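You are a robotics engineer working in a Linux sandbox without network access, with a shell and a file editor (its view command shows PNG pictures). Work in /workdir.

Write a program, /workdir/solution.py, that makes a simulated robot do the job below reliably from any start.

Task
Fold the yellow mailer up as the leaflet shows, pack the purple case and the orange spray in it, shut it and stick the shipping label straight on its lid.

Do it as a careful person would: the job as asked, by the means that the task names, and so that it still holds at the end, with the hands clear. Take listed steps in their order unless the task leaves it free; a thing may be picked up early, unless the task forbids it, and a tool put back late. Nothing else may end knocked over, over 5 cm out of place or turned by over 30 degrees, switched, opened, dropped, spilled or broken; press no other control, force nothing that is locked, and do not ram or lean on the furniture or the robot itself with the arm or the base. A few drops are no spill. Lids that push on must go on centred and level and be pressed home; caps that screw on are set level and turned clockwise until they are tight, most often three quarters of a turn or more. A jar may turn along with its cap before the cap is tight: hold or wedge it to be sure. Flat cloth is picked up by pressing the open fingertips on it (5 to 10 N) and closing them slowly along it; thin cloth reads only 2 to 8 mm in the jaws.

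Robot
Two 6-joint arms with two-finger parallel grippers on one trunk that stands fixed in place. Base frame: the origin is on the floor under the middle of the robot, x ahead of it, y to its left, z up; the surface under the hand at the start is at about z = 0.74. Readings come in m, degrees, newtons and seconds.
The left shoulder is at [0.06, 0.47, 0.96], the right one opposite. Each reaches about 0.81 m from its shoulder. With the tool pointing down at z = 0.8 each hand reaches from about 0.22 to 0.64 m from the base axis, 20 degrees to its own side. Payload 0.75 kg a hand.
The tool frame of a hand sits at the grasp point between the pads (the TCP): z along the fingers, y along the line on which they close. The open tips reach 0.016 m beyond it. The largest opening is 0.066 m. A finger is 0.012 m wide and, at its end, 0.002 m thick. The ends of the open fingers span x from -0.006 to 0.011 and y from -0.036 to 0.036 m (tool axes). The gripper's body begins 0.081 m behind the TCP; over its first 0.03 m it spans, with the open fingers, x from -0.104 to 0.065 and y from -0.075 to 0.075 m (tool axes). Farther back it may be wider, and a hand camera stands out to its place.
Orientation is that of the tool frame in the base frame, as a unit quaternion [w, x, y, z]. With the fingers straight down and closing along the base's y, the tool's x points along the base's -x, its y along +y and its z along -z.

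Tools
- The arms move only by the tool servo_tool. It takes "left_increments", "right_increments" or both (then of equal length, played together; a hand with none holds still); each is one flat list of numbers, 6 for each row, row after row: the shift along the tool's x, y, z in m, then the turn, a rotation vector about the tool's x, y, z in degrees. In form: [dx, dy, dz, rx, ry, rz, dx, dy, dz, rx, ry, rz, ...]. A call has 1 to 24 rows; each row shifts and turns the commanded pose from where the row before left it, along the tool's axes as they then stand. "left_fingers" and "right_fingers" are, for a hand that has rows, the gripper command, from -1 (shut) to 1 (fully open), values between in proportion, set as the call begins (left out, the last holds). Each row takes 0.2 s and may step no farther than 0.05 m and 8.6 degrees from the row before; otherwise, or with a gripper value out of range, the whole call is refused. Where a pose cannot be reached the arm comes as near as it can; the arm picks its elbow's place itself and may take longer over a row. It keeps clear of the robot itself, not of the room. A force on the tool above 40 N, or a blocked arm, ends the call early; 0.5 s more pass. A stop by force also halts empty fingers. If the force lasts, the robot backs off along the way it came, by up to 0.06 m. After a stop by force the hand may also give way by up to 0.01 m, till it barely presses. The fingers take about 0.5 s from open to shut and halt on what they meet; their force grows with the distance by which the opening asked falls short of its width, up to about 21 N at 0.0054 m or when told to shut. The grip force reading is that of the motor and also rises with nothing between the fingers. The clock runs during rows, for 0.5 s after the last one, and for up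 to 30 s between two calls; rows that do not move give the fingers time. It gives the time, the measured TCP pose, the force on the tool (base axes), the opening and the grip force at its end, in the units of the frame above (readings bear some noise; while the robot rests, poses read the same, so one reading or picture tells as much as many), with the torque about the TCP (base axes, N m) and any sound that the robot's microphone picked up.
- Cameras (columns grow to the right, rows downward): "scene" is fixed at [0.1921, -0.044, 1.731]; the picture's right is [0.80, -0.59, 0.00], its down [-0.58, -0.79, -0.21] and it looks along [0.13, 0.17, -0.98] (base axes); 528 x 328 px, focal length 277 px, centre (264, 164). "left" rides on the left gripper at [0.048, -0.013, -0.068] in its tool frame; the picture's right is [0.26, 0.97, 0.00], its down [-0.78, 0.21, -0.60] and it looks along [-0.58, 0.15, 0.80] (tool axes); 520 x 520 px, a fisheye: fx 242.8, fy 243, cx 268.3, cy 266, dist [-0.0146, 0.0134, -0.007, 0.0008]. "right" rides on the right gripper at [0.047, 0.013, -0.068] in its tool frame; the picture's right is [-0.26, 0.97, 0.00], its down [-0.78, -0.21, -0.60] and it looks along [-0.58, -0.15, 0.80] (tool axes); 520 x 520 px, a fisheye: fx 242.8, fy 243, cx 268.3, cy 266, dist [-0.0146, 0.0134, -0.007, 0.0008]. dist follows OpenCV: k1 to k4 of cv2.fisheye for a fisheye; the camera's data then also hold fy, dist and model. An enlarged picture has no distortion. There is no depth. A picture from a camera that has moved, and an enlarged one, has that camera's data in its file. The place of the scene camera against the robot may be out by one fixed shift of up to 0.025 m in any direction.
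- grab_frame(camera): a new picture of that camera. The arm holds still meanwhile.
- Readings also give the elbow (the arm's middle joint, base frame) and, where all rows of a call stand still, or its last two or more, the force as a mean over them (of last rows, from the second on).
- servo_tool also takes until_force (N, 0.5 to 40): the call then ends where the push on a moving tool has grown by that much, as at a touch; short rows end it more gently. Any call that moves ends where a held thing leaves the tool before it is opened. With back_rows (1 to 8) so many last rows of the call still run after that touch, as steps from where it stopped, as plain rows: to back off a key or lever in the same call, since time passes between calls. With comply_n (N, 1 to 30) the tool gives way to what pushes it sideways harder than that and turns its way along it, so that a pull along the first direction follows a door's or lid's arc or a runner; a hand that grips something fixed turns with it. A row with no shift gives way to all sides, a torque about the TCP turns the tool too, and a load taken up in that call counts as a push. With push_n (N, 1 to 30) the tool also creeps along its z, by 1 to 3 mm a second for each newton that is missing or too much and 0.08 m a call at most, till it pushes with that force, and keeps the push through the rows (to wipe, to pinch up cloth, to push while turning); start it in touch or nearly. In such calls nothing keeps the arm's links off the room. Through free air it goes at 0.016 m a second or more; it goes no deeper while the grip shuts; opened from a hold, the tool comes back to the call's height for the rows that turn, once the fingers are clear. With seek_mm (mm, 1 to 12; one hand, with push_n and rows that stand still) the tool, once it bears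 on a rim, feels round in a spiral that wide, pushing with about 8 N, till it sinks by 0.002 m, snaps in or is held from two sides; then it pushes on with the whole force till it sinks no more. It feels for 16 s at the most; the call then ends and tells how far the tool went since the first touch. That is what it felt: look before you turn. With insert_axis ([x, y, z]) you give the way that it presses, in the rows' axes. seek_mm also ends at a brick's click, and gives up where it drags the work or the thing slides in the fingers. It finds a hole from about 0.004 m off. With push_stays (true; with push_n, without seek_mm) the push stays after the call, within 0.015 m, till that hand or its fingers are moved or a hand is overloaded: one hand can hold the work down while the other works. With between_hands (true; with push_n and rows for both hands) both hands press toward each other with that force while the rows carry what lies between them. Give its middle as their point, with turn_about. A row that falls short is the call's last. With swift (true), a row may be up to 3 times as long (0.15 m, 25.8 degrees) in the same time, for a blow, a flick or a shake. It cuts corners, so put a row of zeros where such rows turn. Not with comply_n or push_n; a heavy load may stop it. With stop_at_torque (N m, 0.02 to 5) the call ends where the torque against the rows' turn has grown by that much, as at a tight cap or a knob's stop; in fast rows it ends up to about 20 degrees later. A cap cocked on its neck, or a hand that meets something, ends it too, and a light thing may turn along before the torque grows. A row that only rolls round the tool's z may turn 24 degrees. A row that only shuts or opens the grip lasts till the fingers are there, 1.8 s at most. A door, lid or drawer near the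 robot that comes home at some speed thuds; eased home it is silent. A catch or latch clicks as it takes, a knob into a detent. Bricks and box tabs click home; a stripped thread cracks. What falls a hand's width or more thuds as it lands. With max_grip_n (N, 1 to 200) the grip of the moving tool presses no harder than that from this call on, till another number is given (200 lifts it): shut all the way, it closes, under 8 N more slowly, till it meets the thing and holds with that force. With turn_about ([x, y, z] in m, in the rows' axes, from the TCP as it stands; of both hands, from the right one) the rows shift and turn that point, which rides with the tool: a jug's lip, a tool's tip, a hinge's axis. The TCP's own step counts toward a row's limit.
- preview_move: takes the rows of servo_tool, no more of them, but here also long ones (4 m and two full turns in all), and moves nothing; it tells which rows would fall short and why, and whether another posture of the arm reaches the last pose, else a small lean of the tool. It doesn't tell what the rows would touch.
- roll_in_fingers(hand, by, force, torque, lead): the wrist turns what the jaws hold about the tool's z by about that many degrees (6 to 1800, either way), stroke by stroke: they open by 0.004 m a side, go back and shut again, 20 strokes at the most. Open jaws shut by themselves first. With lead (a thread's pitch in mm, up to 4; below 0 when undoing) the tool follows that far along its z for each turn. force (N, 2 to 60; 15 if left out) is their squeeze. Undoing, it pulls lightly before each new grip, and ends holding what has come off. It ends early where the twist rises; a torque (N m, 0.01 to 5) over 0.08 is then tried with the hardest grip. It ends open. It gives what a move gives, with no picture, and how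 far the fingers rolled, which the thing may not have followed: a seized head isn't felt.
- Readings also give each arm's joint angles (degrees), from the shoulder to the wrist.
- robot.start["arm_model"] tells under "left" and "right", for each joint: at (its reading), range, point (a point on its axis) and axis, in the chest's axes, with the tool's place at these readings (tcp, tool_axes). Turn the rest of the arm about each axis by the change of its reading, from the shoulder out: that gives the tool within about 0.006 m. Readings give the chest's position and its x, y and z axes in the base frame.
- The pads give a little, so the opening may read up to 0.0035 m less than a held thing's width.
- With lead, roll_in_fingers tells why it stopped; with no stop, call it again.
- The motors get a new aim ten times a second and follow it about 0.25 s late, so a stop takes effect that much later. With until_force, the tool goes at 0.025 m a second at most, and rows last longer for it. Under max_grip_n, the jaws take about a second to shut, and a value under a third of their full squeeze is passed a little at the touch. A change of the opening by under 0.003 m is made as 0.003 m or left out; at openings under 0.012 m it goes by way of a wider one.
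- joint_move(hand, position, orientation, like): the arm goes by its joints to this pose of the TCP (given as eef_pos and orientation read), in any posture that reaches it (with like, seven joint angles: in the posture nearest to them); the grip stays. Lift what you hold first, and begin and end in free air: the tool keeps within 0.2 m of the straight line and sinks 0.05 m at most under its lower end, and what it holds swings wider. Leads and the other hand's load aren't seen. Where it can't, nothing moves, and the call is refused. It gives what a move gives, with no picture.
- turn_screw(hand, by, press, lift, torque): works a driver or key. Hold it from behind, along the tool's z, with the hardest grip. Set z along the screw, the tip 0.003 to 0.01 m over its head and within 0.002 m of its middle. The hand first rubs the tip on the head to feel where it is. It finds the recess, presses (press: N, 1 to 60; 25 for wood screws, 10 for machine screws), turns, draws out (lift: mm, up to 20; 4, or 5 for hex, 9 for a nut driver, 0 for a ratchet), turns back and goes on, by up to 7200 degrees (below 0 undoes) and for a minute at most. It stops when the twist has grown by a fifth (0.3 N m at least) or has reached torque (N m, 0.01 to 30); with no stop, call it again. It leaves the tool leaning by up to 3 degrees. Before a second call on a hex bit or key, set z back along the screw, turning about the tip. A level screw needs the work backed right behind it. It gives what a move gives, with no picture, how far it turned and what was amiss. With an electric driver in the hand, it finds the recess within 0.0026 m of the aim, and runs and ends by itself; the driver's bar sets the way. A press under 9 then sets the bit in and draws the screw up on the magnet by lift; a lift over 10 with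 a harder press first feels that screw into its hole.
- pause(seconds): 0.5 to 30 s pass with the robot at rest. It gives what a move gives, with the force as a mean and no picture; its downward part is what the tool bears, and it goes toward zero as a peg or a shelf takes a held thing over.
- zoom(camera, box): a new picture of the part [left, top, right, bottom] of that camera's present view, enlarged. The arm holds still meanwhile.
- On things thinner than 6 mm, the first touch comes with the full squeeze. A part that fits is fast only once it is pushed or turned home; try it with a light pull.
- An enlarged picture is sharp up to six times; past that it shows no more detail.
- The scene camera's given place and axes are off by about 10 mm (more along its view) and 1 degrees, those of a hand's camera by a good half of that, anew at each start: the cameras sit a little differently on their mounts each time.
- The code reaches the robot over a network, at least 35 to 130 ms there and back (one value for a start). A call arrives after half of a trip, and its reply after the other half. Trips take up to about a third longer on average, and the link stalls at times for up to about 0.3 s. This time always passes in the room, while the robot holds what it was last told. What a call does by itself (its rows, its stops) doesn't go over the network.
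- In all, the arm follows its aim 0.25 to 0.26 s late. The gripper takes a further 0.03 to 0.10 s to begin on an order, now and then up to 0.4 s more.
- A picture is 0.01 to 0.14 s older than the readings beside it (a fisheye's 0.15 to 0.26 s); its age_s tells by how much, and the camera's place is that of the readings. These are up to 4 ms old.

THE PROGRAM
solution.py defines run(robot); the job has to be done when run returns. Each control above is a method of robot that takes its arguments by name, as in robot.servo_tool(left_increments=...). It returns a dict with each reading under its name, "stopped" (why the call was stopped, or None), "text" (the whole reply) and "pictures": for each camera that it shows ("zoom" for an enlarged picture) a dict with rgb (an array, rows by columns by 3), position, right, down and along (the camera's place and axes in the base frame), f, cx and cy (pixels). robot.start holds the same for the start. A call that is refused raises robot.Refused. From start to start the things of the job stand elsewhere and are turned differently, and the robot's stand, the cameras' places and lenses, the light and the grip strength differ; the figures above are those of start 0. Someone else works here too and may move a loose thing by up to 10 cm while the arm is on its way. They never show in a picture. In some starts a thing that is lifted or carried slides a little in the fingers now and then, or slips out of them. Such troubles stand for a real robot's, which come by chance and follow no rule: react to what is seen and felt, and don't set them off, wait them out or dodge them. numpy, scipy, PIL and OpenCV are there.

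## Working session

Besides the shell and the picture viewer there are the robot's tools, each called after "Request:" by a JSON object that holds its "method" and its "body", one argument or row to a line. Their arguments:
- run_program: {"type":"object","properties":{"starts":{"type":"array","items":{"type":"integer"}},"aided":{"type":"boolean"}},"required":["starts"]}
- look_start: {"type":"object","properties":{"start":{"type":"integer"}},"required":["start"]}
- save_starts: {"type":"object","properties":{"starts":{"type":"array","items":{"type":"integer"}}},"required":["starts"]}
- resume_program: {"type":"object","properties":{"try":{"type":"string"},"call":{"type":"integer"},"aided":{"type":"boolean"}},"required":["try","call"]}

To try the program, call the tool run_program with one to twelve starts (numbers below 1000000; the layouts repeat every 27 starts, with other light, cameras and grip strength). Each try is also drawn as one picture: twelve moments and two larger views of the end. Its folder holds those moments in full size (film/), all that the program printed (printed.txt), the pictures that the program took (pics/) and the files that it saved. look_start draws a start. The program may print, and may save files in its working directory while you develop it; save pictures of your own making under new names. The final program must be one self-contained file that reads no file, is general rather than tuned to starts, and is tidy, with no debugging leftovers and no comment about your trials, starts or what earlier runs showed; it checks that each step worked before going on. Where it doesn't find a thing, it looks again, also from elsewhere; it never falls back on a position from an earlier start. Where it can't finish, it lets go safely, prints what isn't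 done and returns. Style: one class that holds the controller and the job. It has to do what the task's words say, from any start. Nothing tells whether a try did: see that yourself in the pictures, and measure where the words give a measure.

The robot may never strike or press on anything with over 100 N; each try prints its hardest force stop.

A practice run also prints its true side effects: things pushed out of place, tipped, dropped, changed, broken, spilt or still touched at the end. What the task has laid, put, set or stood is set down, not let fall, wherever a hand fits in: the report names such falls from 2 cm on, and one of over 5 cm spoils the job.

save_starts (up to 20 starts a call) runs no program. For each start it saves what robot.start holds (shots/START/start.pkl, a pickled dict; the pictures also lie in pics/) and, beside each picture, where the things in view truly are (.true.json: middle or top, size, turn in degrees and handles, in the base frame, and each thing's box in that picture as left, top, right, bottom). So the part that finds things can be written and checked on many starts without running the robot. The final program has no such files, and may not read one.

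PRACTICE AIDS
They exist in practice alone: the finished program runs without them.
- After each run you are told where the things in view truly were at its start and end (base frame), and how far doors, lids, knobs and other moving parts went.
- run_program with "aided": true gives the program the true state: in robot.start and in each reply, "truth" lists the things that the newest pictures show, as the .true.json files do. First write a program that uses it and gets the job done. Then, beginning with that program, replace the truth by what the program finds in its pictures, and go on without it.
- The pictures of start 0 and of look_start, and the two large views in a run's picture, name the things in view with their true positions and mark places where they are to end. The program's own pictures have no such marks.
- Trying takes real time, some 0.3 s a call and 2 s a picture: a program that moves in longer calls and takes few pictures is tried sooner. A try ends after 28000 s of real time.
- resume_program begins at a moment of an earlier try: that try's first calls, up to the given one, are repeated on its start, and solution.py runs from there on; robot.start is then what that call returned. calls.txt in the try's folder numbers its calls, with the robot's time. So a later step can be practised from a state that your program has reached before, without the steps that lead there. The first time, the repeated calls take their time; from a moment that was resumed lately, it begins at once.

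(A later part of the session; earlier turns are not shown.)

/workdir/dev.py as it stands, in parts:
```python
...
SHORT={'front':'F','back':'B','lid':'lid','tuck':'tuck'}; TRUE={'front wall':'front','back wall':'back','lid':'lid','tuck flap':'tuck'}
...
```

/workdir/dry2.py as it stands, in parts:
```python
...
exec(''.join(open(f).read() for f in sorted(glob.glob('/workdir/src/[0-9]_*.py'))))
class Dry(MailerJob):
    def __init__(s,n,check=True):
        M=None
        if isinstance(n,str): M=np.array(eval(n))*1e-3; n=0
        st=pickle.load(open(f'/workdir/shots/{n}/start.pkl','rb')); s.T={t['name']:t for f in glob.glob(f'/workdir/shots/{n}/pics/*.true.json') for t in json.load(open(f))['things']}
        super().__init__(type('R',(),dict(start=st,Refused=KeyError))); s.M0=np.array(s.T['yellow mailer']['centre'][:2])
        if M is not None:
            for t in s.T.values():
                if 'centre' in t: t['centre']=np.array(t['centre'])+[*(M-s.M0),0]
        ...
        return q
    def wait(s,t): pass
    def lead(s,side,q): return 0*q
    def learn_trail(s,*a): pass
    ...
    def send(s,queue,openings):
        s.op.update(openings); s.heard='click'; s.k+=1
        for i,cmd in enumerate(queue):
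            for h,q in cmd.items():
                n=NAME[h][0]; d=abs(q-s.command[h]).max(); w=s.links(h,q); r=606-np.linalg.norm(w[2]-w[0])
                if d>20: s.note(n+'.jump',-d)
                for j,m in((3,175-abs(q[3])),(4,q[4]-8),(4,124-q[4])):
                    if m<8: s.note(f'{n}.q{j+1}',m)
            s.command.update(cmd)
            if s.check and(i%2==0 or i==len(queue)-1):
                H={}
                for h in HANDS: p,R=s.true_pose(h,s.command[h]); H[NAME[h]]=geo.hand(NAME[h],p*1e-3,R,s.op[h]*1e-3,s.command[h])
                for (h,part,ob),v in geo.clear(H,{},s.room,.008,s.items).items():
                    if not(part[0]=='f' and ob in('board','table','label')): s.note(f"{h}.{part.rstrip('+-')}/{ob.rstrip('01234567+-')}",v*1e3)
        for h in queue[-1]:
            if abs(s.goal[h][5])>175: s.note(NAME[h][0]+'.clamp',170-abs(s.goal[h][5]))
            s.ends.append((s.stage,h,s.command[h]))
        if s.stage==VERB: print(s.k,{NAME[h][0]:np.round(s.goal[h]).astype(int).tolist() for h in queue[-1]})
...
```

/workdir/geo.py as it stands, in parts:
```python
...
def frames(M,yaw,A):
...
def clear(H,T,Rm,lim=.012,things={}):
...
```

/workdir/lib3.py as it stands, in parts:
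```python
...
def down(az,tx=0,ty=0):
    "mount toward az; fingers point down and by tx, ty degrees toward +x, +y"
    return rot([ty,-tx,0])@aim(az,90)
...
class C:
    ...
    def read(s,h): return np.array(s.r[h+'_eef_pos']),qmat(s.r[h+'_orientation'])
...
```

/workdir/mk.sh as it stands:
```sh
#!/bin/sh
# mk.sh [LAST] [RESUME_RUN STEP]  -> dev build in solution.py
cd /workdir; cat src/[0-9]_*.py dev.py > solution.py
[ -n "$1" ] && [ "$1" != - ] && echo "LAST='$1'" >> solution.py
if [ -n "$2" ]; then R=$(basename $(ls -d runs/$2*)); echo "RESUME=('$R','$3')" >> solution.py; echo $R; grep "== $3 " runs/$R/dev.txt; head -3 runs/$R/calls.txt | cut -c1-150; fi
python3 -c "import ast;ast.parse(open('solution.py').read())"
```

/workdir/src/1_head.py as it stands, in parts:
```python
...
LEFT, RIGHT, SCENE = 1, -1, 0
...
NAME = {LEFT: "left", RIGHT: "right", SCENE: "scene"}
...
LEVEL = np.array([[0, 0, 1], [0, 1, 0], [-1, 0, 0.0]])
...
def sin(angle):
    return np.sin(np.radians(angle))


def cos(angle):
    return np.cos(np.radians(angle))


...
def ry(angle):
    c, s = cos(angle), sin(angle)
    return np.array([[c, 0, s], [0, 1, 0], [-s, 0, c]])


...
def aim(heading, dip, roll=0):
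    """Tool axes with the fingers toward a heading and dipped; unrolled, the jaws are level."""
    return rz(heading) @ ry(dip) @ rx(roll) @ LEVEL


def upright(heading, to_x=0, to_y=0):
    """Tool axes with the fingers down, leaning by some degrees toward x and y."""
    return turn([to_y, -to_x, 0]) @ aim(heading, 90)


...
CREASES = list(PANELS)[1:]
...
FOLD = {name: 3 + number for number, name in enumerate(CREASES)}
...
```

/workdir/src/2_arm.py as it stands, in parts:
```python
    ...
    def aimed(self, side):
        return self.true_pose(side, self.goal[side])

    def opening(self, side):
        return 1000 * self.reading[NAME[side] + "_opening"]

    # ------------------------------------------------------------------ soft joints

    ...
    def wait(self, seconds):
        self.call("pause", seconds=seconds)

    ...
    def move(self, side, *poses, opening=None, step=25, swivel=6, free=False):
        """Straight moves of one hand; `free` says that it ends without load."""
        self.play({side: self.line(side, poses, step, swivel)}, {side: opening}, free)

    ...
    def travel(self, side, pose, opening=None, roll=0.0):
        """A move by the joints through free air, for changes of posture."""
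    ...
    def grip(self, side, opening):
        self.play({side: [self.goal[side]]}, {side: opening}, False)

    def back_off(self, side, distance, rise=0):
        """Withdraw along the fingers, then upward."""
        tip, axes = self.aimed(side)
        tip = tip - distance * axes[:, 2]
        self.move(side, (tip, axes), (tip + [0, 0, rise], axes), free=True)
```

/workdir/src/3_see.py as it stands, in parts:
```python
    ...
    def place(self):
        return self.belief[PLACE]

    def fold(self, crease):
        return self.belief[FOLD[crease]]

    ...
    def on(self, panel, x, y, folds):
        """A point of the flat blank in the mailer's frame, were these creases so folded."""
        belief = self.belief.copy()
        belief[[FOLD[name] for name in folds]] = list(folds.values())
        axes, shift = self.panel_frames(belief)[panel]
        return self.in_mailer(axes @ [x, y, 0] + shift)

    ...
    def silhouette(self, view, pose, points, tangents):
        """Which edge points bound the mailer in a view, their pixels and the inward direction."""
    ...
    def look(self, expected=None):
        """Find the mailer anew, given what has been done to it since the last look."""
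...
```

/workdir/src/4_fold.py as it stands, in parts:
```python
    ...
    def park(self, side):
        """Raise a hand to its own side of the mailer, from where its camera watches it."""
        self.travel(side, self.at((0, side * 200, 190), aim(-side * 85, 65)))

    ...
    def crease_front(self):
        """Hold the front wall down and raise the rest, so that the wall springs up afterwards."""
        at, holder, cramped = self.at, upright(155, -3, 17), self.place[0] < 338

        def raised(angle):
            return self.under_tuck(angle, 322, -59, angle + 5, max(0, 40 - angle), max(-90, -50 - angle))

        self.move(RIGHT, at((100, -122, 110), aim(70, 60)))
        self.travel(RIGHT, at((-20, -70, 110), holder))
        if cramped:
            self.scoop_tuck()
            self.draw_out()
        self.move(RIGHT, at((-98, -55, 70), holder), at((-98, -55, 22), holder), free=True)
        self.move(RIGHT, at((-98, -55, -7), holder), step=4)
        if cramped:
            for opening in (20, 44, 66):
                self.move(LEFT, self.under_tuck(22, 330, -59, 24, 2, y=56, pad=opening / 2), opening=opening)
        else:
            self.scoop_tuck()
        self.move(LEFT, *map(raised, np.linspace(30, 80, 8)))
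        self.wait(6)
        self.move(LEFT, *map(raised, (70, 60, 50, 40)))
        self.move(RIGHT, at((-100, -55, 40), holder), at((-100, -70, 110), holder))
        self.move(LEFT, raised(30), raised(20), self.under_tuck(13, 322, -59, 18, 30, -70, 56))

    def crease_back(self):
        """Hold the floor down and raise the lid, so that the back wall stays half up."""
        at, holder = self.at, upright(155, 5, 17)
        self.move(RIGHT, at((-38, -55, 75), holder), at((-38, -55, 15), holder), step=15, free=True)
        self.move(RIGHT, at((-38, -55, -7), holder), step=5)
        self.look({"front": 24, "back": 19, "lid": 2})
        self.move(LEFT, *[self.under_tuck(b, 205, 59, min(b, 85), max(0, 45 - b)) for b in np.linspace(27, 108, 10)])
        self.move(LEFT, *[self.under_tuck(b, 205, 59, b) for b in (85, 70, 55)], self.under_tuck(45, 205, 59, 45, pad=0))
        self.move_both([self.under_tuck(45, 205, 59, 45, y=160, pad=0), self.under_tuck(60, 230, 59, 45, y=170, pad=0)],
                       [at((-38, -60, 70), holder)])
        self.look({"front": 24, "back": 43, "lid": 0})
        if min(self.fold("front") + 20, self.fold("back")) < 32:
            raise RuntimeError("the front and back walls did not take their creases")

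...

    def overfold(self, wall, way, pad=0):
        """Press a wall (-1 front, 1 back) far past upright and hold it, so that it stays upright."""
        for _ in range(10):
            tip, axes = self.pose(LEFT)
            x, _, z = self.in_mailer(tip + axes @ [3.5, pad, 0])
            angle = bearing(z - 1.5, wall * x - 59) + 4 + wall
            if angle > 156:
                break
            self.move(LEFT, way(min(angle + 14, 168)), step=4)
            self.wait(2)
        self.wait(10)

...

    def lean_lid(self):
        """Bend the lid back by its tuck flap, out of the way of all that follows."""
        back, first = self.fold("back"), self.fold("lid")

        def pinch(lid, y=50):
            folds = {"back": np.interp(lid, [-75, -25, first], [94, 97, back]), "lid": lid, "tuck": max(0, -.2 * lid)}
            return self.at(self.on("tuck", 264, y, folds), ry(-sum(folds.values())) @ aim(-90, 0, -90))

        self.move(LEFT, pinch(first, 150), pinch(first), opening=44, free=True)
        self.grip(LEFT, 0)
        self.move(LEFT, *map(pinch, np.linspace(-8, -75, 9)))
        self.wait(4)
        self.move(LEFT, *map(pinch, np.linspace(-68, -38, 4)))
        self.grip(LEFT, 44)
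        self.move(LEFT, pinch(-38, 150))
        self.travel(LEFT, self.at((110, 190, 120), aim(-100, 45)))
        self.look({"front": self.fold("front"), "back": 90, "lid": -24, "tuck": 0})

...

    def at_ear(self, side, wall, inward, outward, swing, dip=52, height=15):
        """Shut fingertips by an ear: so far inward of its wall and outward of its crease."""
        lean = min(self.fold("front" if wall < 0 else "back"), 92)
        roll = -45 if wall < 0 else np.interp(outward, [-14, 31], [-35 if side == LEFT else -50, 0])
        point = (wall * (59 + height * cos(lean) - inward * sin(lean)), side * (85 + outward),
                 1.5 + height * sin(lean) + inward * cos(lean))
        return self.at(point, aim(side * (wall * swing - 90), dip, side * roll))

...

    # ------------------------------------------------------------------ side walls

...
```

```bash
cd /workdir && cat > dv.sh <<'EOF'
#!/bin/sh
# dv.sh RUN FROMSTEP [TOSTEP]: compact dev.txt
f=$(ls -d /workdir/runs/$1* | head -1)/dev.txt
awk -v a="$2" -v b="${3:-$2}" '/^==/{if(on&&last)exit; if($2==a)on=1; if($2==b)last=1} on' $f | sed -E 's/^([0-9]+ (LOOK )?)[a-z_]+ /\1/; s/ +/ /g; s/\[ /[/g; s/ \]/]/g; s/-0\. /0 /g; s/\. / /g; s/\.\]/]/g'
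EOF
sh dv.sh 071 slide_out crease_left_side
```

```text
== slide_out from call 52
53 l[144 114 61] e[2 0 -1]f F[-10 7 2] op0 M[0 0 0]
54 r[142 -113 67] e[1 2 1]f F[-9 -8 4] op0 M[0 0 0]
55 l[142 114 11] e[0 0 1]f F[1 -2 4] op0 r[141 -114 16] e[1 1 2]f F[-7 -6 6] op0 M[0 0 0]
56 l[141 116 1] e[-1 1 3] F[-8 4 10] op0 r[141 -114 4] e[1 1 2] F[-5 -4 5] op0 M[0 0 0]
57 l[160 113 3] e[0 -2 5] F[-14 5 7] op0 r[156 -110 6] e[-1 5 4] F[-13 -7 8] op0 M[-3.7 5 -1.7]
58 l[154 117 43] e[1 1 0] F[11 -7 -6] op0 r[151 -117 45] e[0 0 -1] F[13 9 -8] op0 M[-3.7 5 -1.7]
61 LOOK 0.92 0.5s [338.7 84 -2.1] err [0.8 0.1 -0.4]
== crease_front from call 61
62 r[101 -121 112] e[0 -1 1] F[11 10 -5] op0 M[-0.8 -0.1 0.4]
63 r[-21 -69 111] e[2 -1 0]f F[-7 -13 -1] op0 M[-0.8 -0.1 0.4]
64 r[-101 -55 23] e[0 -1 1]f F[1 3 4] op0 M[-0.8 -0.1 0.4]
65 r[-101 -52 2] e[0 2 8] F[-4 -7 16] op0 M[0.2 0.9 -0.6]
66 l[307 85 75] e[2 0 1]f F[-14 4 4] op65 M[0.2 0.9 -0.6]
67 l[306 75 33] e[1 0 1]f F[-12 6 6] op65 M[0.2 0.9 -0.6]
68 l[309 49 22] e[4 6 2] F[-13 8 6] op66 M[2.2 -0.1 -1.6]
69 l[245 43 144] e[1 2 0] F[13 -4 -8] op66 M[1.2 -1.1 -2.6] tilt13 F=13 lid=7
70 l[-33 53 323] e[3 1 -2] F[10 -2 -3] op66 M[-36.8 2.9 -2.6] tilt71 F=70 B=10
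72 l[165 52 236] e[-1 0 1] F[-12 2 1] op65 M[-10.8 1.9 -1.6] tilt39 F=39 lid=2
73 r[-102 -68 110] e[1 0 0] F[5 12 -5] op0 M[-10.8 1.9 -1.6] tilt39 B=2
74 l[255 43 105] e[1 1 1] F[-12 6 4] op66 M[-4.8 -1.1 -0.6] tilt13
== crease_back from call 74
75 r[-40 -53 14] e[1 0 -1]f F[2 3 4] op0 M[-4.8 -1.1 -0.6] tilt12
76 r[-38 -52 1] e[3 1 8] F[-5 -10 15] op0 M[-2.8 -1.1 -1.6] tilt1 lid=10 B=14
79 LOOK 0.87 0.5s [336.2 83 -3.1] err [0.3 0.1 0.5] F=39/38 B=15/14 lid=10/10
81 l[-34 54 206] e[3 2 3] F[9 -2 -7] op66 M[-0.3 0.9 0.5] B=101
82 l[208 53 152] e[2 1 3] F[-14 2 5] op65 M[-0.3 0.9 0.5] lid=1 B=44
83 l[177 169 205] e[1 -1 2] F[13 -1 -5] op65 r[-42 -60 70] e[-1 -2 -1] F[1 1 -7] op0 M[-0.3 0.9 0.5]
86 LOOK 0.91 0.5s [336.1 84.1 -3] err [0.2 0.1 -0.4] F=40/38 B=43/43 lid=2
== square_up from call 86
87 r[-28 -133 73] e[-1 0 0]f F[7 8 -8] op50 M[-0.2 -0.1 0.4]
88 l[-4 152 169] e[-1 2 -1]f F[9 -8 0] op65 M[-0.2 -0.1 0.4]
89 l[20 3 29] e[-1 3 0]f F[-7 9 4] op65 M[-0.2 -0.1 0.4]
90 l[28 2 3] e[2 2 -1]f F[-7 8 4] op65 M[-0.2 -0.1 0.4]
91 l[51 -2 4] e[-1 -2 0] F[-10 10 4] op65 M[-5.1 -5.1 0.3] tilt10 B=40
92 l[5 58 148] e[-2 -2 -2] F[8 -9 -2] op65 M[-7.1 -4.1 0.3]
95 LOOK 0.84 0.5s [378.4 80.2 0.6] err [0.5 0.3 0.2] F=39/38 B=39/39
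== raise_front from call 95
96 r[26 -119 27] e[-1 1 0]f F[-10 -6 5] op40 M[-0.5 -0.3 -0.2]
98 l[-79 36 137] e[0 0 -2]f F[5 -9 -2] op65 M[-0.5 -0.3 -0.2]
99 r[33 -113 6] e[6 6 16] F[-12 -13 20] op41 M[3.5 3.7 -0.2]
100 l[-76 -33 18] e[2 1 -2]f F[2 -4 4] op65 M[3.5 4.7 -0.2]
101 l[-51 -31 54] e[-2 3 -5] F[-2 0 -8] op66 M[4.5 5.7 -0.2] tilt1 F=60
102 l[13 -34 44] e[-2 0 4] F[-14 17 9] op66 M[6.5 5.7 -1.2] F=138 Rfe=-3 Lfe=-2
103 l[16 -35 41] e[-3 -1 8] F[-15 16 16] op66 M[6.5 5.7 -1.2] F=142 Rfe=-10 Lfe=-10
105 l[19 -35 38] e[-2 -1 11] F[-15 17 18] op66 M[7.5 5.7 -1.2] F=148 Rfe=-24 Lfe=-24
108 l[-54 -38 116] e[-1 1 -3] F[0 0 -6] op65 M[8.5 5.7 -1.2] F=92
109 r[29 -121 27] e[1 -1 0] F[7 7 -8] op40 M[7.5 4.7 -1.2]
112 LOOK 0.82 0.5s [386.2 85.5 -0.5] err [0.3 0.6 0.2] F=90/92 B=39/39 Lfe=-25/-25 Rfe=-25/-25
== raise_back from call 112
113 r[-25 -131 29] e[1 2 2]f F[8 7 -8] op50 M[-0.3 -0.6 -0.2]
114 r[-23 -123 7] e[4 9 16] F[-10 -12 23] op50 M[3.7 5.4 -0.2]
115 l[0 146 190] e[0 0 0]f F[9 -9 -1] op0 M[4.7 6.4 -0.2]
116 l[233 182 113] e[1 -8 17]f F[-15 -3 13] op0 M[4.7 7.4 -0.2]
117 l[240 61 77] e[2 5 -9]f F[-17 4 7] op0 M[4.7 7.4 -0.2]
118 l[99 48 172] e[1 2 -2] F[19 -5 -6] op0 M[4.7 8.4 -0.2] lid=4
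119 l[11 26 88] e[3 3 2] F[13 -6 -4] op0 M[4.7 8.4 -0.2] lid=5 B=124
120 l[25 14 43] e[7 0 10] F[6 -3 12] op0 M[4.7 8.4 -0.2] B=140 lid=2 Rbe=-6 Lbe=-5
121 l[24 13 41] e[7 -1 10] F[5 -3 12] op0 M[4.7 8.4 -0.2] Rbe=-9 Lbe=-9
123 l[22 12 39] e[7 -2 10] F[7 -3 12] op0 M[4.7 8.4 -0.2] B=144 Rbe=-16 Lbe=-16
125 l[20 12 37] e[6 -2 11] F[7 -2 12] op0 M[4.7 8.4 -0.2] B=146 Rbe=-22 Lbe=-22
127 l[19 11 35] e[6 -3 12] F[6 -2 14] op0 M[3.7 8.4 -0.2] B=148 Rbe=-28 Lbe=-28
129 l[19 11 34] e[6 -3 12] F[5 -4 13] op0 M[3.7 8.4 -0.2] Rbe=-31 Lbe=-31
131 l[18 11 33] e[6 -3 12] F[6 -2 14] op0 M[3.7 8.4 -0.2] B=150 Rbe=-37 Lbe=-37
133 l[17 10 32] e[6 -4 12] F[5 -2 14] op0 M[3.7 8.4 -0.2] lid=-2 Rbe=-42 Lbe=-42
135 l[16 11 30] e[6 -3 12] F[5 -2 15] op0 M[3.7 8.4 -0.2] B=154 lid=-4 F=86 Rbe=-50 Lbe=-50
137 l[15 11 27] e[4 -3 10] F[2 -1 15] op0 M[3.7 8.4 -0.2] B=156 F=80 Rbe=-57 Lbe=-57
140 l[102 170 171] e[0 1 -2] F[13 0 -4] op0 M[3.7 8.4 -0.2] Rbe=-37 F=78 Lbe=-37 B=97
143 LOOK 0.78 6.5s [390.3 94.7 -0.3] err [0.5 0.8 0.3] F=79/78 B=98/97 lid=0 Lbe=-35/-37 Rbe=-36/-37
== lean_lid from call 143
144 l[28 52 205] e[-2 2 -3]f F[-8 3 2] op44 M[-0.5 -0.8 -0.3] lid=0
145 l[31 51 206] e[1 1 -2] F[-8 3 2] op2 M[-0.5 -0.8 -0.3]
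146 l[195 52 131] e[6 2 12] F[-11 1 9] op2 M[-0.5 -0.8 -0.3] tuck=6 lid=-54
148 l[128 51 192] e[3 1 2] F[15 -3 -6] op2 M[-1.5 -0.8 0.7] tuck=4 lid=-26
149 l[127 51 192] e[1 1 2] F[11 -1 -7] op44 M[-1.5 -0.8 0.7] tuck=1
150 l[127 150 193] e[2 0 3] F[13 -1 -7] op44 M[-1.5 -0.8 0.7] B=87
151 l[111 187 124] e[1 -1 2]f F[1 1 -5] op44 M[-1.5 -0.8 0.7]
154 LOOK 0.82 0.5s [390 94.8 -0.1] err [1.1 0.8 -0.4] F=80/78 B=88/87 lid=-25 tuck=-0
== fold_left_ears from call 154
155 l[105 118 19] e[1 -1 1]f F[-12 3 5] op0 M[-1.1 -0.8 0.4]
156 l[34 96 22] e[7 5 3] F[12 2 -5] op0 M[-12.1 -0.8 4.4] tilt1 Lbe=32 Lo=-4 Lt=2 B=100
157 l[41 66 18] e[8 13 -1] F[-5 13 6] op0 M[-16.1 -22.8 3.4] Lbe=62 Lo=-1 B=93
159 l[21 148 60] e[0 1 0] F[8 -3 -6] op0 M[-18.1 -25.8 3.4] Lbe=34 F=80
160 l[-95 180 52] e[2 1 1]f F[8 -1 -6] op0 M[-18.1 -25.8 3.4]
161 l[-103 121 9] e[0 1 -1]f F[-4 2 7] op0 M[-18.1 -25.8 3.4]
162 l[-27 90 24] e[-1 -1 0] F[-9 4 4] op0 M[-18.1 -25.8 3.4]
163 l[-27 90 25] e[0 -2 0] F[2 -2 4] op0 M[-18.1 -25.8 3.4]
164 l[-39 91 25] e[1 -2 1] F[10 -3 -8] op26 M[-18.1 -25.8 3.4]
165 l[-47 48 24] e[-1 1 0] F[-7 5 5] op26 M[-18.1 -25.8 3.4]
167 l[-47 142 53] e[1 -1 0] F[8 -4 -8] op26 M[-18.1 -25.8 3.4]
168 l[-13 167 87] e[-1 -1 0]f F[-2 0 -6] op30 M[-18.1 -25.8 3.4]
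171 LOOK 0.86 0.5s [372.6 68.6 3.4] err [0.7 -0.4 0] F=82/80 B=91 Lfe=86 Lbe=78/34
== crease_left_side from call 171
172 l[-10 138 22] e[2 0 0]f F[3 -1 3] op30 M[-0.7 0.4 -0]
173 l[-11 136 7] e[1 -2 7] F[-15 10 22] op30 M[-0.7 0.4 -0]
174 r[-66 -114 37] e[-1 -1 -1]f F[-5 -6 6] op66 M[1.3 -1.6 -0]
175 r[-63 -113 36] e[1 0 -1] F[-4 -10 7] op2 M[1.3 -1.6 -0] Rfe=-1
176 r[-55 -12 200] e[9 -3 16] F[-7 -22 9] op3 M[0.3 32.4 -0] tilt47 Lt=27 Lo=21 Lfe=-27 Lbe=39 F=90
178 r[-62 -67 143] e[3 2 9] F[8 7 -2] op2 M[2.3 9.4 -1] tilt28 Lt=17 Lo=12 Lbe=33 Lfe=-36 F=81
179 l[-12 245 102] e[0 -2 0] F[9 -3 -5] op30 M[0.3 9.4 -1] tilt27 Lt=14 Lfe=-30
180 r[-66 -112 40] e[-2 2 3] F[2 4 4] op2 M[-1.7 -5.6 -1] tilt1 Rfe=1 Rbe=-35 Lt=13 Lo=9 B=75
181 r[-67 -113 39] e[-2 0 2] F[-1 0 3] op30 M[-1.7 -5.6 -1] tilt1 Rfe=-8
182 r[-30 -147 114] e[0 0 2]f F[0 -2 -7] op30 M[-1.7 -5.6 -1] tilt1 Lfe=-26
185 LOOK 0.81 5.7s [371.1 63.9 2.4] err [0.2 1 0.1] F=83/82 B=74 Lfe=86/-26 Lo=14/9 Lt=1/13 Rfe=-9/-8
```

```bash
cd /workdir
python3 - <<'EOF'
p='src/4_fold.py'; s=open(p).read()
a=s.index('    def overfold(self'); b=s.index('    def lean_lid')
s=s[:a]+'''    def hold_flap(self, x, y, opening):
        """Press two right fingertips on the right flap, and see where that has left the blank."""
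        holder = aim(83, 47)
        self.move(RIGHT, self.at((x, y, 25), holder), opening=opening, free=True)
        self.move(RIGHT, self.at((x, y, 7), holder), self.at((x - 4, y - 8, -12), holder), step=6)
        self.look()

    def raise_front(self):
        """Fold the front wall far past upright with a finger pad, and hold it there till it has set."""
        at, high = self.at, upright(77, 15)

        def pad(angle, gap=0):
            if angle < 110:
                under = np.interp(angle, [20, 75], [28, 12])
                x, z = -63 - 63.2 * cos(angle) - gap + under * sin(20), 1.5 + 63.2 * sin(angle) - under * cos(20)
            else:
                x, z = -59 - 51 * cos(angle) - 2.5 * sin(angle), 1.5 + 51 * sin(angle) - 2.5 * cos(angle)
            return at((x, -30, z), upright(77, 20), 33)

        self.travel(LEFT, at((-110, 40, 130), high, 33), opening=66, roll=-160)
        self.hold_flap(27, -122, 40)
        for limit in (160, 165, 170):
            first = self.fold("front")
            self.move(LEFT, at((-128, -35, 75), high, 33), pad(first - 8, 3), step=10, free=True)
            self.move(LEFT, *map(pad, np.arange(first - 6, 140, 6)), step=10)
            self.move(LEFT, *map(pad, np.linspace(142, limit, 8)))
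            self.wait(16)
            self.move(LEFT, *map(pad, (150, 140, 125, 110, 95, 85, 78)), at((-95, -35, 110), high, 33))
            self.look({"front": 94, "back": self.fold("back"), (LEFT, "front ear"): -27, (RIGHT, "front ear"): -27})
            if self.fold("front") > 91:
                return self.back_off(RIGHT, 0, 40)
        raise RuntimeError("the front wall does not stay up")

    def raise_back(self):
        """Fold the back wall over by the lid, then by the wall itself, stopping short of the front wall."""
        at = self.at

        def push(angle, gap=0, y=None):
            radius, heading, dip, offset, across = (np.interp(angle, [40, 65, 85, 110, 125, 140], values) for values in (
                [192, 188, 170, 130, 100, 54], [-82, -108, -122, -122, -118, -108], [8, 4, 8, 28, 44, 66],
                [15, 8, 5, 4.5, 4.5, 4.5], [56, 52, 46, 35, 25, 15]))
            return behind(angle, radius, offset + gap, y or across, aim(heading, dip, np.interp(angle, [65, 105], [-50, -90])))

        def release(angle):
            heading, dip, y, radius = (np.interp(angle, [90, 120, 145], values) for values in (
                [-128, -120, -108], [22, 40, 66], [56, 35, 15], [80, 70, 54]))
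            return behind(angle, radius, 4.5, y, aim(heading, dip, -90))

        def behind(angle, radius, offset, y, axes):
            return at((59 + radius * cos(angle) + offset * sin(angle), y, 1.5 + radius * sin(angle) - offset * cos(angle)), axes)

        self.travel(LEFT, at((0, 150, 190), upright(-90)), opening=0)
        self.hold_flap(-27, -133, 50)
        for limit in (156, 160, 164):
            first = self.fold("back") - 3
            self.travel(LEFT, push(first, 15, 190))
            self.move(LEFT, push(first - 2, 20, 110), push(first - 2, 15), step=12, free=True)
            self.move(LEFT, *map(push, np.arange(first, 140, 5)))
            self.move(LEFT, *map(push, np.linspace(142, limit, 6)))
            self.wait(16)
            self.move(LEFT, *map(release, np.linspace(150, 95, 7)), release(76), at((115, 110, 120), aim(-120, 25, -70)),
                      at((105, 170, 170), aim(-100, 20, -40)))
            self.look({"front": self.fold("front"), "back": 90, "lid": 0, (LEFT, "back ear"): -18, (RIGHT, "back ear"): -18})
            if self.fold("back") > 83:
                return
        raise RuntimeError("the back wall does not stay up")

'''+s[b:]
a=s.index('    def at_ear'); b=s.index('    # ------------------------------------------------------------------ side walls')
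s=s[:a]+'''    def fold_ear(self, side, wall):
        """Pinch an ear from above and turn it far round its crease, so that it stays folded in."""
        ear, sign = (side, wall + " ear"), 1 if wall == "back" else -1

        def pinch(angle, above=0):
            folds = {wall: np.interp(angle - first, [0, 40], [self.fold(wall), 91]), ear: angle}
            dip = np.interp(angle, [-20, 40], [58, 74] if wall == "back" else [76, 86])
            axes = ry(sign * (90 - folds[wall])) @ aim(side * (sign * angle - 90), dip)
            tip, axes = self.at(self.on(ear, sign * 94, side * 121, folds), axes)
            return tip - above * axes[:, 2], axes

        for _ in range(3):
            first = self.fold(ear)
            self.travel(side, pinch(first, 85), opening=40)
            self.move(side, pinch(first), step=15, free=True)
            self.grip(side, 0)
            if self.holds_card(side):
                self.move(side, *map(pinch, np.linspace(first, 138, 24)))
                self.wait(8)
                self.move(side, *map(pinch, np.linspace(130, 84, 7)))
            folded = self.holds_card(side)
            self.grip(side, 24)
            self.back_off(side, 85)
            if folded:
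                self.belief[FOLD[ear]] = 85
                return
            self.park(side)
            self.look({wall: self.fold(wall), ear: first})
        raise RuntimeError(f"the {NAME[side]} {wall} ear was not folded")

    def fold_left_ears(self):
        for wall in ("back", "front"):
            self.fold_ear(LEFT, wall)
        self.travel(LEFT, self.at((-12, 170, 110), aim(-90, 55)), opening=30)
        self.look({"front": 91, "back": self.fold("back")})

    def fold_right_ears(self):
        """Fold both right ears in while the left hand presses the locked left wall down."""
        tip, axes = self.aimed(LEFT)
        self.grip(RIGHT, 30)
        self.move(LEFT, (tip - [0, 0, 11], axes), step=6)
        self.back_off(RIGHT, 5, 55)
        self.park(RIGHT)
        self.look({"front": 90, "back": 90, (RIGHT, "front ear"): -15, (RIGHT, "back ear"): -15})
        for wall in ("back", "front"):
            self.fold_ear(RIGHT, wall)
        self.park(RIGHT)
        self.move(LEFT, (tip, axes), step=4)
        self.look()

'''+s[b:]
s=s.replace("self.place[0] < 338","self.place[0] < 325").replace('{"front": 24, "back": 19, "lid": 2}','{"front": 38, "back": 15, "lid": 8}').replace('{"front": 24, "back": 43, "lid": 0}','{"front": 38, "back": 43, "lid": 0}')
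s=s.replace('self.look({"front": self.fold("front"), "back": 90, "lid": -24, "tuck": 0})','self.look({"front": self.fold("front"), "back": back - 6, "lid": -25, "tuck": 0})')
open(p,'w').write(s)
p='src/2_arm.py'; s=open(p).read()
s=s.replace('''    # ------------------------------------------------------------------ soft joints''','''    def holds_card(self, side):
        return 1 < self.opening(side) < 6

    # ------------------------------------------------------------------ soft joints''')
open(p,'w').write(s)
p='dry2.py'; s=open(p).read()
s=s.replace("    def wait(s,t): pass","    def wait(s,t): pass\n    def holds_card(s,side): return True")
s=s.replace("                for (h,part,ob),v in geo.clear(H,{},s.room,.008,s.items).items():\n","""                T={}
                if s.stage in PAN:
                    A={SHORT[k]:s.fold(k) for k in CREASES}; T={k:v for k,v in geo.frames(s.place[:2]*1e-3,s.place[2],A).items() if k in PAN[s.stage]}
                for (h,part,ob),v in geo.clear(H,T,s.room,.008,s.items).items():
""")
s=s.replace("class Dry(","""exec(''.join(open('/workdir/dev.py').readlines()[4:8]))
PAN={'fold_left_ears':('lid','tuck','Lw','Rw','F','B'),'fold_right_ears':('lid','tuck','Lw','Rw','F','B','Lo','Lt')}
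class Dry(""")
s=s.replace("if not(part[0]=='f' and ob in('board','table','label')):","if not(part[0]=='f' and ob in('board','table','label') or ob in('board','feeder') and v>-.004 and h=='r' and part in('cam','body','wrist') and s.stage in('raise_front','raise_back','lean_lid','fold_left_ears','crease_left_side')):")
open(p,'w').write(s)
EOF
python3 dry2.py 0 10 13 21 -l fold_right_ears | tail -n +5; python3 dry2.py 0 -v fold_left_ears -l fold_left_ears | grep '^[0-9]' | tr -d "{}':\n"; echo; python3 dry2.py 0 -v fold_right_ears -l fold_right_ears | grep '^[0-9]' | tr -d "{}':\n"
```

```text
raise_back l.rail/leaflet=5@5[13 21]
fold_left_ears l.mount/Lw=6@2[13 0 10+] l.body/Lw=-1@4[0 10 21+] l.f/Lw=-1@4[0 10 21+] l.f/F=1@11[0 13 10+] l.clamp=-21@11[21 10 13+]
crease_left_side r.jump=-26@10[21 10 13+] r.lean=-2@5[21]
close_left_side l.clamp=-72@4[21 13 0+]
fold_right_ears l.f/Lo=-1@2[21 10 0+] l.f/Lt=0@1[0 13 21+] r.f/Rw=-1@8[10 0 13+] r.mount/Rw=5@6[13 0 10+] r.body/Rw=-1@8[13 10 0+] r.lean=-19@8[10 21 13+] r.mount/lid=4@8[13 0 10] r.mount/tuck=0@9[0 13 10] l.rail/r rail=-8@8[13 0 10] l.rail/r cam=-11@9[0 13 10] l.rail/r body=-5@8[0 13] r.rail/lid=7@8[0] r.f/F=2@15[10 13 0] FAIL the right arm cannot take that posture=0@8[21]
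1 l [-15, 35, 81, -34, 74, 104]2 l [-21, 41, 86, -38, 63, 107]3 l [-21, 41, 86, -38, 63, 107]4 l [-50, 40, 82, 19, 61, -108]5 l [-46, 28, 104, 19, 36, -54]6 l [-46, 28, 104, 19, 36, -54]7 l [-48, 16, 105, 16, 47, -52]8 l [-42, 4, 122, -11, 45, 28]9 l [-44, 17, 123, -15, 30, 31]10 l [-44, 17, 123, -15, 30, 31]11 l [-49, 34, 93, -1, 59, 180]12 l [-44, 31, 98, -5, 55, 133]13 l [-44, 31, 98, -5, 55, 133]14 l [-43, 23, 92, -4, 68, 133]15 l [-18, 10, 123, -49, 46, 107]
1 r [37, 42, 93, 80, 32, -115]2 l [-44, 35, 97, 0, 47, 136]3 r [37, 34, 94, 70, 34, -103]4 r [39, 13, 97, 22, 54, -56]5 r [33, 39, 72, 33, 63, -86]6 r [37, 49, 69, 35, 55, -86]7 r [37, 49, 69, 35, 55, -86]8 r [59, 66, 30, -16, 83, 108]9 r [57, 48, 67, -16, 56, 59]10 r [57, 48, 67, -16, 56, 59]11 r [60, 38, 68, -15, 64, 59]12 r [57, 22, 95, 5, 51, -21]13 r [57, 33, 94, 6, 40, -22]14 r [57, 33, 94, 6, 40, -22]15 r [59, 59, 43, 2, 82, -170]16 r [55, 52, 58, 5, 73, -120]17 r [55, 52, 58, 5, 73, -120]18 r [54, 47, 49, 4, 86, -120]19 r [39, 13, 97, 22, 54, -56]20 l [-44, 34, 97, 0, 49, 136]
```

```bash
cd /workdir && python3 - <<'EOF'
p='src/4_fold.py'; s=open(p).read()
a=s.index('    def fold_ear(self'); b=s.index('    # ------------------------------------------------------------------ side walls')
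s=s[:a]+'''    def turn_ear(self, wall):
        """Pinch a left ear from above and turn it far round its crease; its wall is still loose."""
        ear = LEFT, wall + " ear"
        sign, dips, roll = (1, (54, 74), 0) if wall == "back" else (-1, (80, 90), 180)

        def pinch(angle, short=0):
            folds = {wall: np.interp(angle - first, [0, 50], [self.fold(wall), 91]), ear: angle}
            axes = ry(sign * (90 - folds[wall])) @ aim(sign * angle - 90, np.interp(angle, [15, 65], dips), roll)
            tip, axes = self.at(self.on(ear, sign * 92, 121, folds), axes)
            return tip - short * axes[:, 2], axes

        for _ in range(3):
            first = self.fold(ear)
            self.travel(LEFT, pinch(first, 90), opening=32)
            self.move(LEFT, pinch(first), step=15, free=True)
            self.grip(LEFT, 0)
            if self.holds_card(LEFT):
                self.move(LEFT, *map(pinch, np.linspace(first, 136, 24)))
                self.wait(8)
                self.move(LEFT, *map(pinch, np.linspace(128, 84, 7)))
            folded = self.holds_card(LEFT)
            self.grip(LEFT, 24)
            self.back_off(LEFT, 85)
            if folded:
                self.belief[FOLD[ear]] = 85
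                return
            self.park(LEFT)
            self.look({wall: self.fold(wall), ear: first})
        raise RuntimeError(f"the left {wall} ear was not folded")

    def fold_left_ears(self):
        for wall in ("front", "back"):
            self.turn_ear(wall)
        self.travel(LEFT, self.at((-12, 170, 110), aim(-90, 55)), opening=30)
        self.look({"front": 91, "back": self.fold("back")})

    def sweep_ear(self, sign):
        """Sweep a right ear (-1 front, 1 back) round its crease with a fingertip; its wall is locked."""
        def tip(inward, outward, swing, dip=53, height=16):
            roll = 45 if sign < 0 else np.interp(outward, [-14, 31], [50, 0])
            return self.at((sign * (59 - inward), -85 - outward, height), aim(90 - sign * swing, dip, roll))

        swing = -15 if sign > 0 else 5
        self.move(RIGHT, tip(-34, 60, swing, 55, 70), tip(-32, 38, swing, 55), opening=0, step=18, free=True)
        self.move(RIGHT, tip(-18, 40, swing, 55), tip(12, 42, -8, 55), tip(28, 31, -5), tip(34, 8, 8),
                  tip(33, -14, 18), tip(29, -30, 24), step=8)
        self.wait(8)
        self.move(RIGHT, tip(34, 0, 15), tip(34, 25, 5), tip(40, 65, 0, 52, 55), step=12)
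        self.move(RIGHT, self.at((0, -170, 100), aim(90, 52, 10)), free=True)

    def fold_right_ears(self):
        """Fold both right ears in while the left hand presses the locked left wall down."""
        tip, axes = self.aimed(LEFT)
        self.grip(RIGHT, 30)
        self.move(LEFT, (tip - [0, 0, 11], axes), step=6)
        self.back_off(RIGHT, 5, 55)
        self.move(RIGHT, self.at((0, -170, 100), aim(90, 52, 10)), free=True)
        self.look({"front": 90, "back": 90, (RIGHT, "front ear"): -15, (RIGHT, "back ear"): -15})
        for sign in (1, -1):
            self.sweep_ear(sign)
        self.move(LEFT, (tip, axes), step=4)
        self.look({(RIGHT, "front ear"): 85, (RIGHT, "back ear"): 85})

'''+s[b:]
open(p,'w').write(s)
EOF
python3 dry2.py 0 10 13 21 -l fold_right_ears | tail -n +6; grep -n "^61\b\|^95\b" runs/071_start0/calls.txt | cut -c1-100;  sh mk.sh close_right_side 071 raise_front
```

```text
fold_left_ears l.mount/Lw=7@11[13 10 21+] l.mount/lid=7@5[0 21 13+] l.f/F=2@4[13 0 10+] l.mount/tuck=-0@8[21 10 13+] l.body/Lw=4@9[0 13 21+] l.f/Lw=2@11[0 10 21+] l.q5=6@11[13 21 0+]
crease_left_side r.jump=-26@10[21 10 13+] r.lean=-2@5[21]
close_left_side l.clamp=-72@4[21 13 0+]
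fold_right_ears l.f/Lo=-1@2[21 10 0+] l.f/Lt=0@1[0 13 21+] r.f/Rw=-1@3[21 0 10+] r.mount/lid=-1@6[10 0 21+] r.mount/Rw=-1@6[10 0 13+] r.cam/feeder=8@6[0 10] r.rail/Rw=2@10[0 10 13] r.lean=-6@5[21]
61:61 105.3 s grab_frame
95:95 180.4 s grab_frame
071_start0
== raise_front from call 95
1 1.2 s servo_tool
2 2.4 s pause
3 2.5 s grab_frame
```

```bash
cd /workdir && python3 - <<'EOF'
p='src/4_fold.py'; s=open(p).read()
s=s.replace("np.interp(angle, [15, 65], dips)","np.interp(angle, [10, 48], dips)").replace("(1, (54, 74), 0)","(1, (54, 75), 0)")
s=s.replace('''            folded = self.holds_card(LEFT)
            self.grip(LEFT, 24)
            self.back_off(LEFT, 85)
            if folded:
                self.belief[FOLD[ear]] = 85
                return
            self.park(LEFT)
            self.look({wall: self.fold(wall), ear: first})
''','''            folded = self.holds_card(LEFT)
            self.grip(LEFT, 24)
            self.back_off(LEFT, 85)
            self.move(LEFT, (self.at((-20, 190, 150), LEVEL)[0], self.aimed(LEFT)[1]))
            self.travel(LEFT, self.at((-12, 190, 130), aim(-90, 55)), opening=30)
            self.look({wall: self.fold(wall), ear: 85 if folded else first})
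            if folded:
                return
''').replace('''            self.turn_ear(wall)
        self.travel(LEFT, self.at((-12, 170, 110), aim(-90, 55)), opening=30)
        self.look({"front": 91, "back": self.fold("back")})
''','''            self.turn_ear(wall)
''').replace("self.back_off(RIGHT, 5, 55)","self.back_off(RIGHT, 20, 40)")
open(p,'w').write(s)
EOF
python3 dry2.py 0 10 13 21 -l fold_right_ears | grep ears; sh mk.sh close_right_side 071 raise_front >/dev/null
```

```text
fold_left_ears l.mount/Lw=7@13[13 10 21+] l.mount/lid=7@5[0 21 13+] l.f/F=2@4[13 0 10+] l.body/Lw=4@11[0 13 21+] l.f/Lw=2@13[0 10 21+]
fold_right_ears l.f/Lo=-1@2[21 10 0+] l.f/Lt=0@1[0 13 21+] r.cam/feeder=5@3[0 10] r.f/Rw=6@3[21 13 10+] r.mount/lid=-1@6[10 0 21+] r.mount/Rw=-1@6[10 0 13+] r.rail/Rw=2@10[0 10 13] r.lean=-6@5[21]
```

Request:
{"method": "resume_program", "body": {
  "try": "071_start0",
  "call": 95,
  "aided": true
}}

```text
start 0: the program ran to its end; ended at 567 s after 163 calls; force stops 1, the hardest at 40 N; side effects: order box right side is still touched; order box right inner is still touched; order box left side is still touched; order box left inner is still touched; picture: runs/072_start0/film.png
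truly, at the start (base frame, m): yellow mailer middle [0.3, 0.076, 0.749], turned -90.0 degrees; purple case middle [0.306, 0.376, 0.759], turned -174.0 degrees; yellow mailer inside top [0.304, 0.076, 0.751], turned -90.0 degrees; orange spray middle [0.539, 0.348, 0.765], turned -96.0 degrees; shipping label middle [0.41, -0.236, 0.823], turned -90.0 degrees; yellow mailer right back ear middle [0.389, -0.035, 0.749], turned to 0.0 degrees (shut 90.0, open 0.0); yellow mailer right outer wall middle [0.3, -0.044, 0.749], turned to 0.0 degrees (shut 90.0, open 0.0); yellow mailer right wall top middle [0.3, -0.079, 0.749], turned to -0.0 degrees (shut 90.0, open 0.0); yellow mailer right inner wall middle [0.3, -0.113, 0.749], turned to -0.0 degrees (shut 90.0, open 0.0); yellow mailer back wall middle [0.391, 0.076, 0.749], turned to -0.0 degrees (shut 90.0, open 0.0); packing board middle [0.392, 0.076, 0.744], turned -90.0 degrees; yellow mailer right lid wing middle [0.48, -0.024, 0.749], turned to 0.0 degrees (shut 90.0, open 0.0); yellow mailer right front ear middle [0.211, -0.035, 0.749], turned to -0.0 degrees (shut 90.0, open 0.0); yellow mailer lid middle [0.479, 0.076, 0.749], turned to 0.0 degrees (shut 90.0, open 0.0); yellow mailer front wall middle [0.21, 0.076, 0.749], turned to 0.0 degrees (shut 90.0, open 0.0); label feeder middle [0.453, -0.236, 0.785], turned -90.0 degrees
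truly, at the end (base frame, m): yellow mailer middle [0.393, 0.09, 0.749], turned -90.0 degrees; purple case middle [0.307, 0.376, 0.759], turned -174.0 degrees; yellow mailer inside top [0.397, 0.09, 0.751], turned -90.0 degrees; orange spray middle [0.54, 0.348, 0.765], turned -96.0 degrees; shipping label middle [0.411, -0.236, 0.823], turned -90.0 degrees; yellow mailer left outer wall middle [0.393, 0.178, 0.781], turned to 90.3 degrees (shut 90.0, open 0.0); yellow mailer left inner wall middle [0.393, 0.171, 0.783], turned to 100.2 degrees (shut 90.0, open 0.0); yellow mailer right wall top middle [0.392, 0.005, 0.813], turned to 79.5 degrees (shut 90.0, open 0.0); yellow mailer right inner wall middle [0.392, 0.039, 0.815], turned to 8.1 degrees (shut 90.0, open 0.0); yellow mailer left wall top middle [0.393, 0.174, 0.813], turned to 80.2 degrees (shut 90.0, open 0.0); yellow mailer left back ear middle [0.427, 0.174, 0.781], turned to 89.8 degrees (shut 90.0, open 0.0); yellow mailer right outer wall middle [0.392, 0.002, 0.781], turned to 90.3 degrees (shut 90.0, open 0.0); yellow mailer right front ear middle [0.358, 0.005, 0.781], turned to 89.8 degrees (shut 90.0, open 0.0); yellow mailer right back ear middle [0.426, 0.006, 0.781], turned to 93.1 degrees (shut 90.0, open 0.0); yellow mailer right lid wing middle [0.458, -0.011, 0.87], turned to -1.4 degrees (shut 90.0, open 0.0); yellow mailer front wall middle [0.333, 0.09, 0.781], turned to 87.9 degrees (shut 90.0, open 0.0)
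truly, parts that move: yellow mailer right back ear turns from 90 (shut) to 0 (open) degrees: 0 at the start, -22.6 to 156.5 on the way, 93.1 at the end; yellow mailer right outer wall turns from 90 (shut) to 0 (open) degrees: 0 at the start, -0.1 to 90.5 on the way, 90.3 at the end; yellow mailer right wall top turns from 90 (shut) to 0 (open) degrees: -0 at the start, -0 to 79.5 on the way, 79.5 at the end; yellow mailer right inner wall turns from 90 (shut) to 0 (open) degrees: -0 at the start, -0 to 13.1 on the way, 8.1 at the end; yellow mailer back wall turns from 90 (shut) to 0 (open) degrees: -0 at the start, -0 to 145.9 on the way, 87.5 at the end; yellow mailer right lid wing turns from 90 (shut) to 0 (open) degrees: 0 at the start, -1.5 to 2.3 on the way, -1.4 at the end; yellow mailer right front ear turns from 90 (shut) to 0 (open) degrees: -0 at the start, -55 to 141.4 on the way, 89.8 at the end; yellow mailer lid turns from 90 (shut) to 0 (open) degrees: 0 at the start, -13.3 to 10.4 on the way, -1.3 at the end
Stopped: stopped in row 1 (right hand): the force on the tool passed its limit at 40 N (the readings are from after the stop); the commanded pose is now the measured one. Not done: close right side
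```

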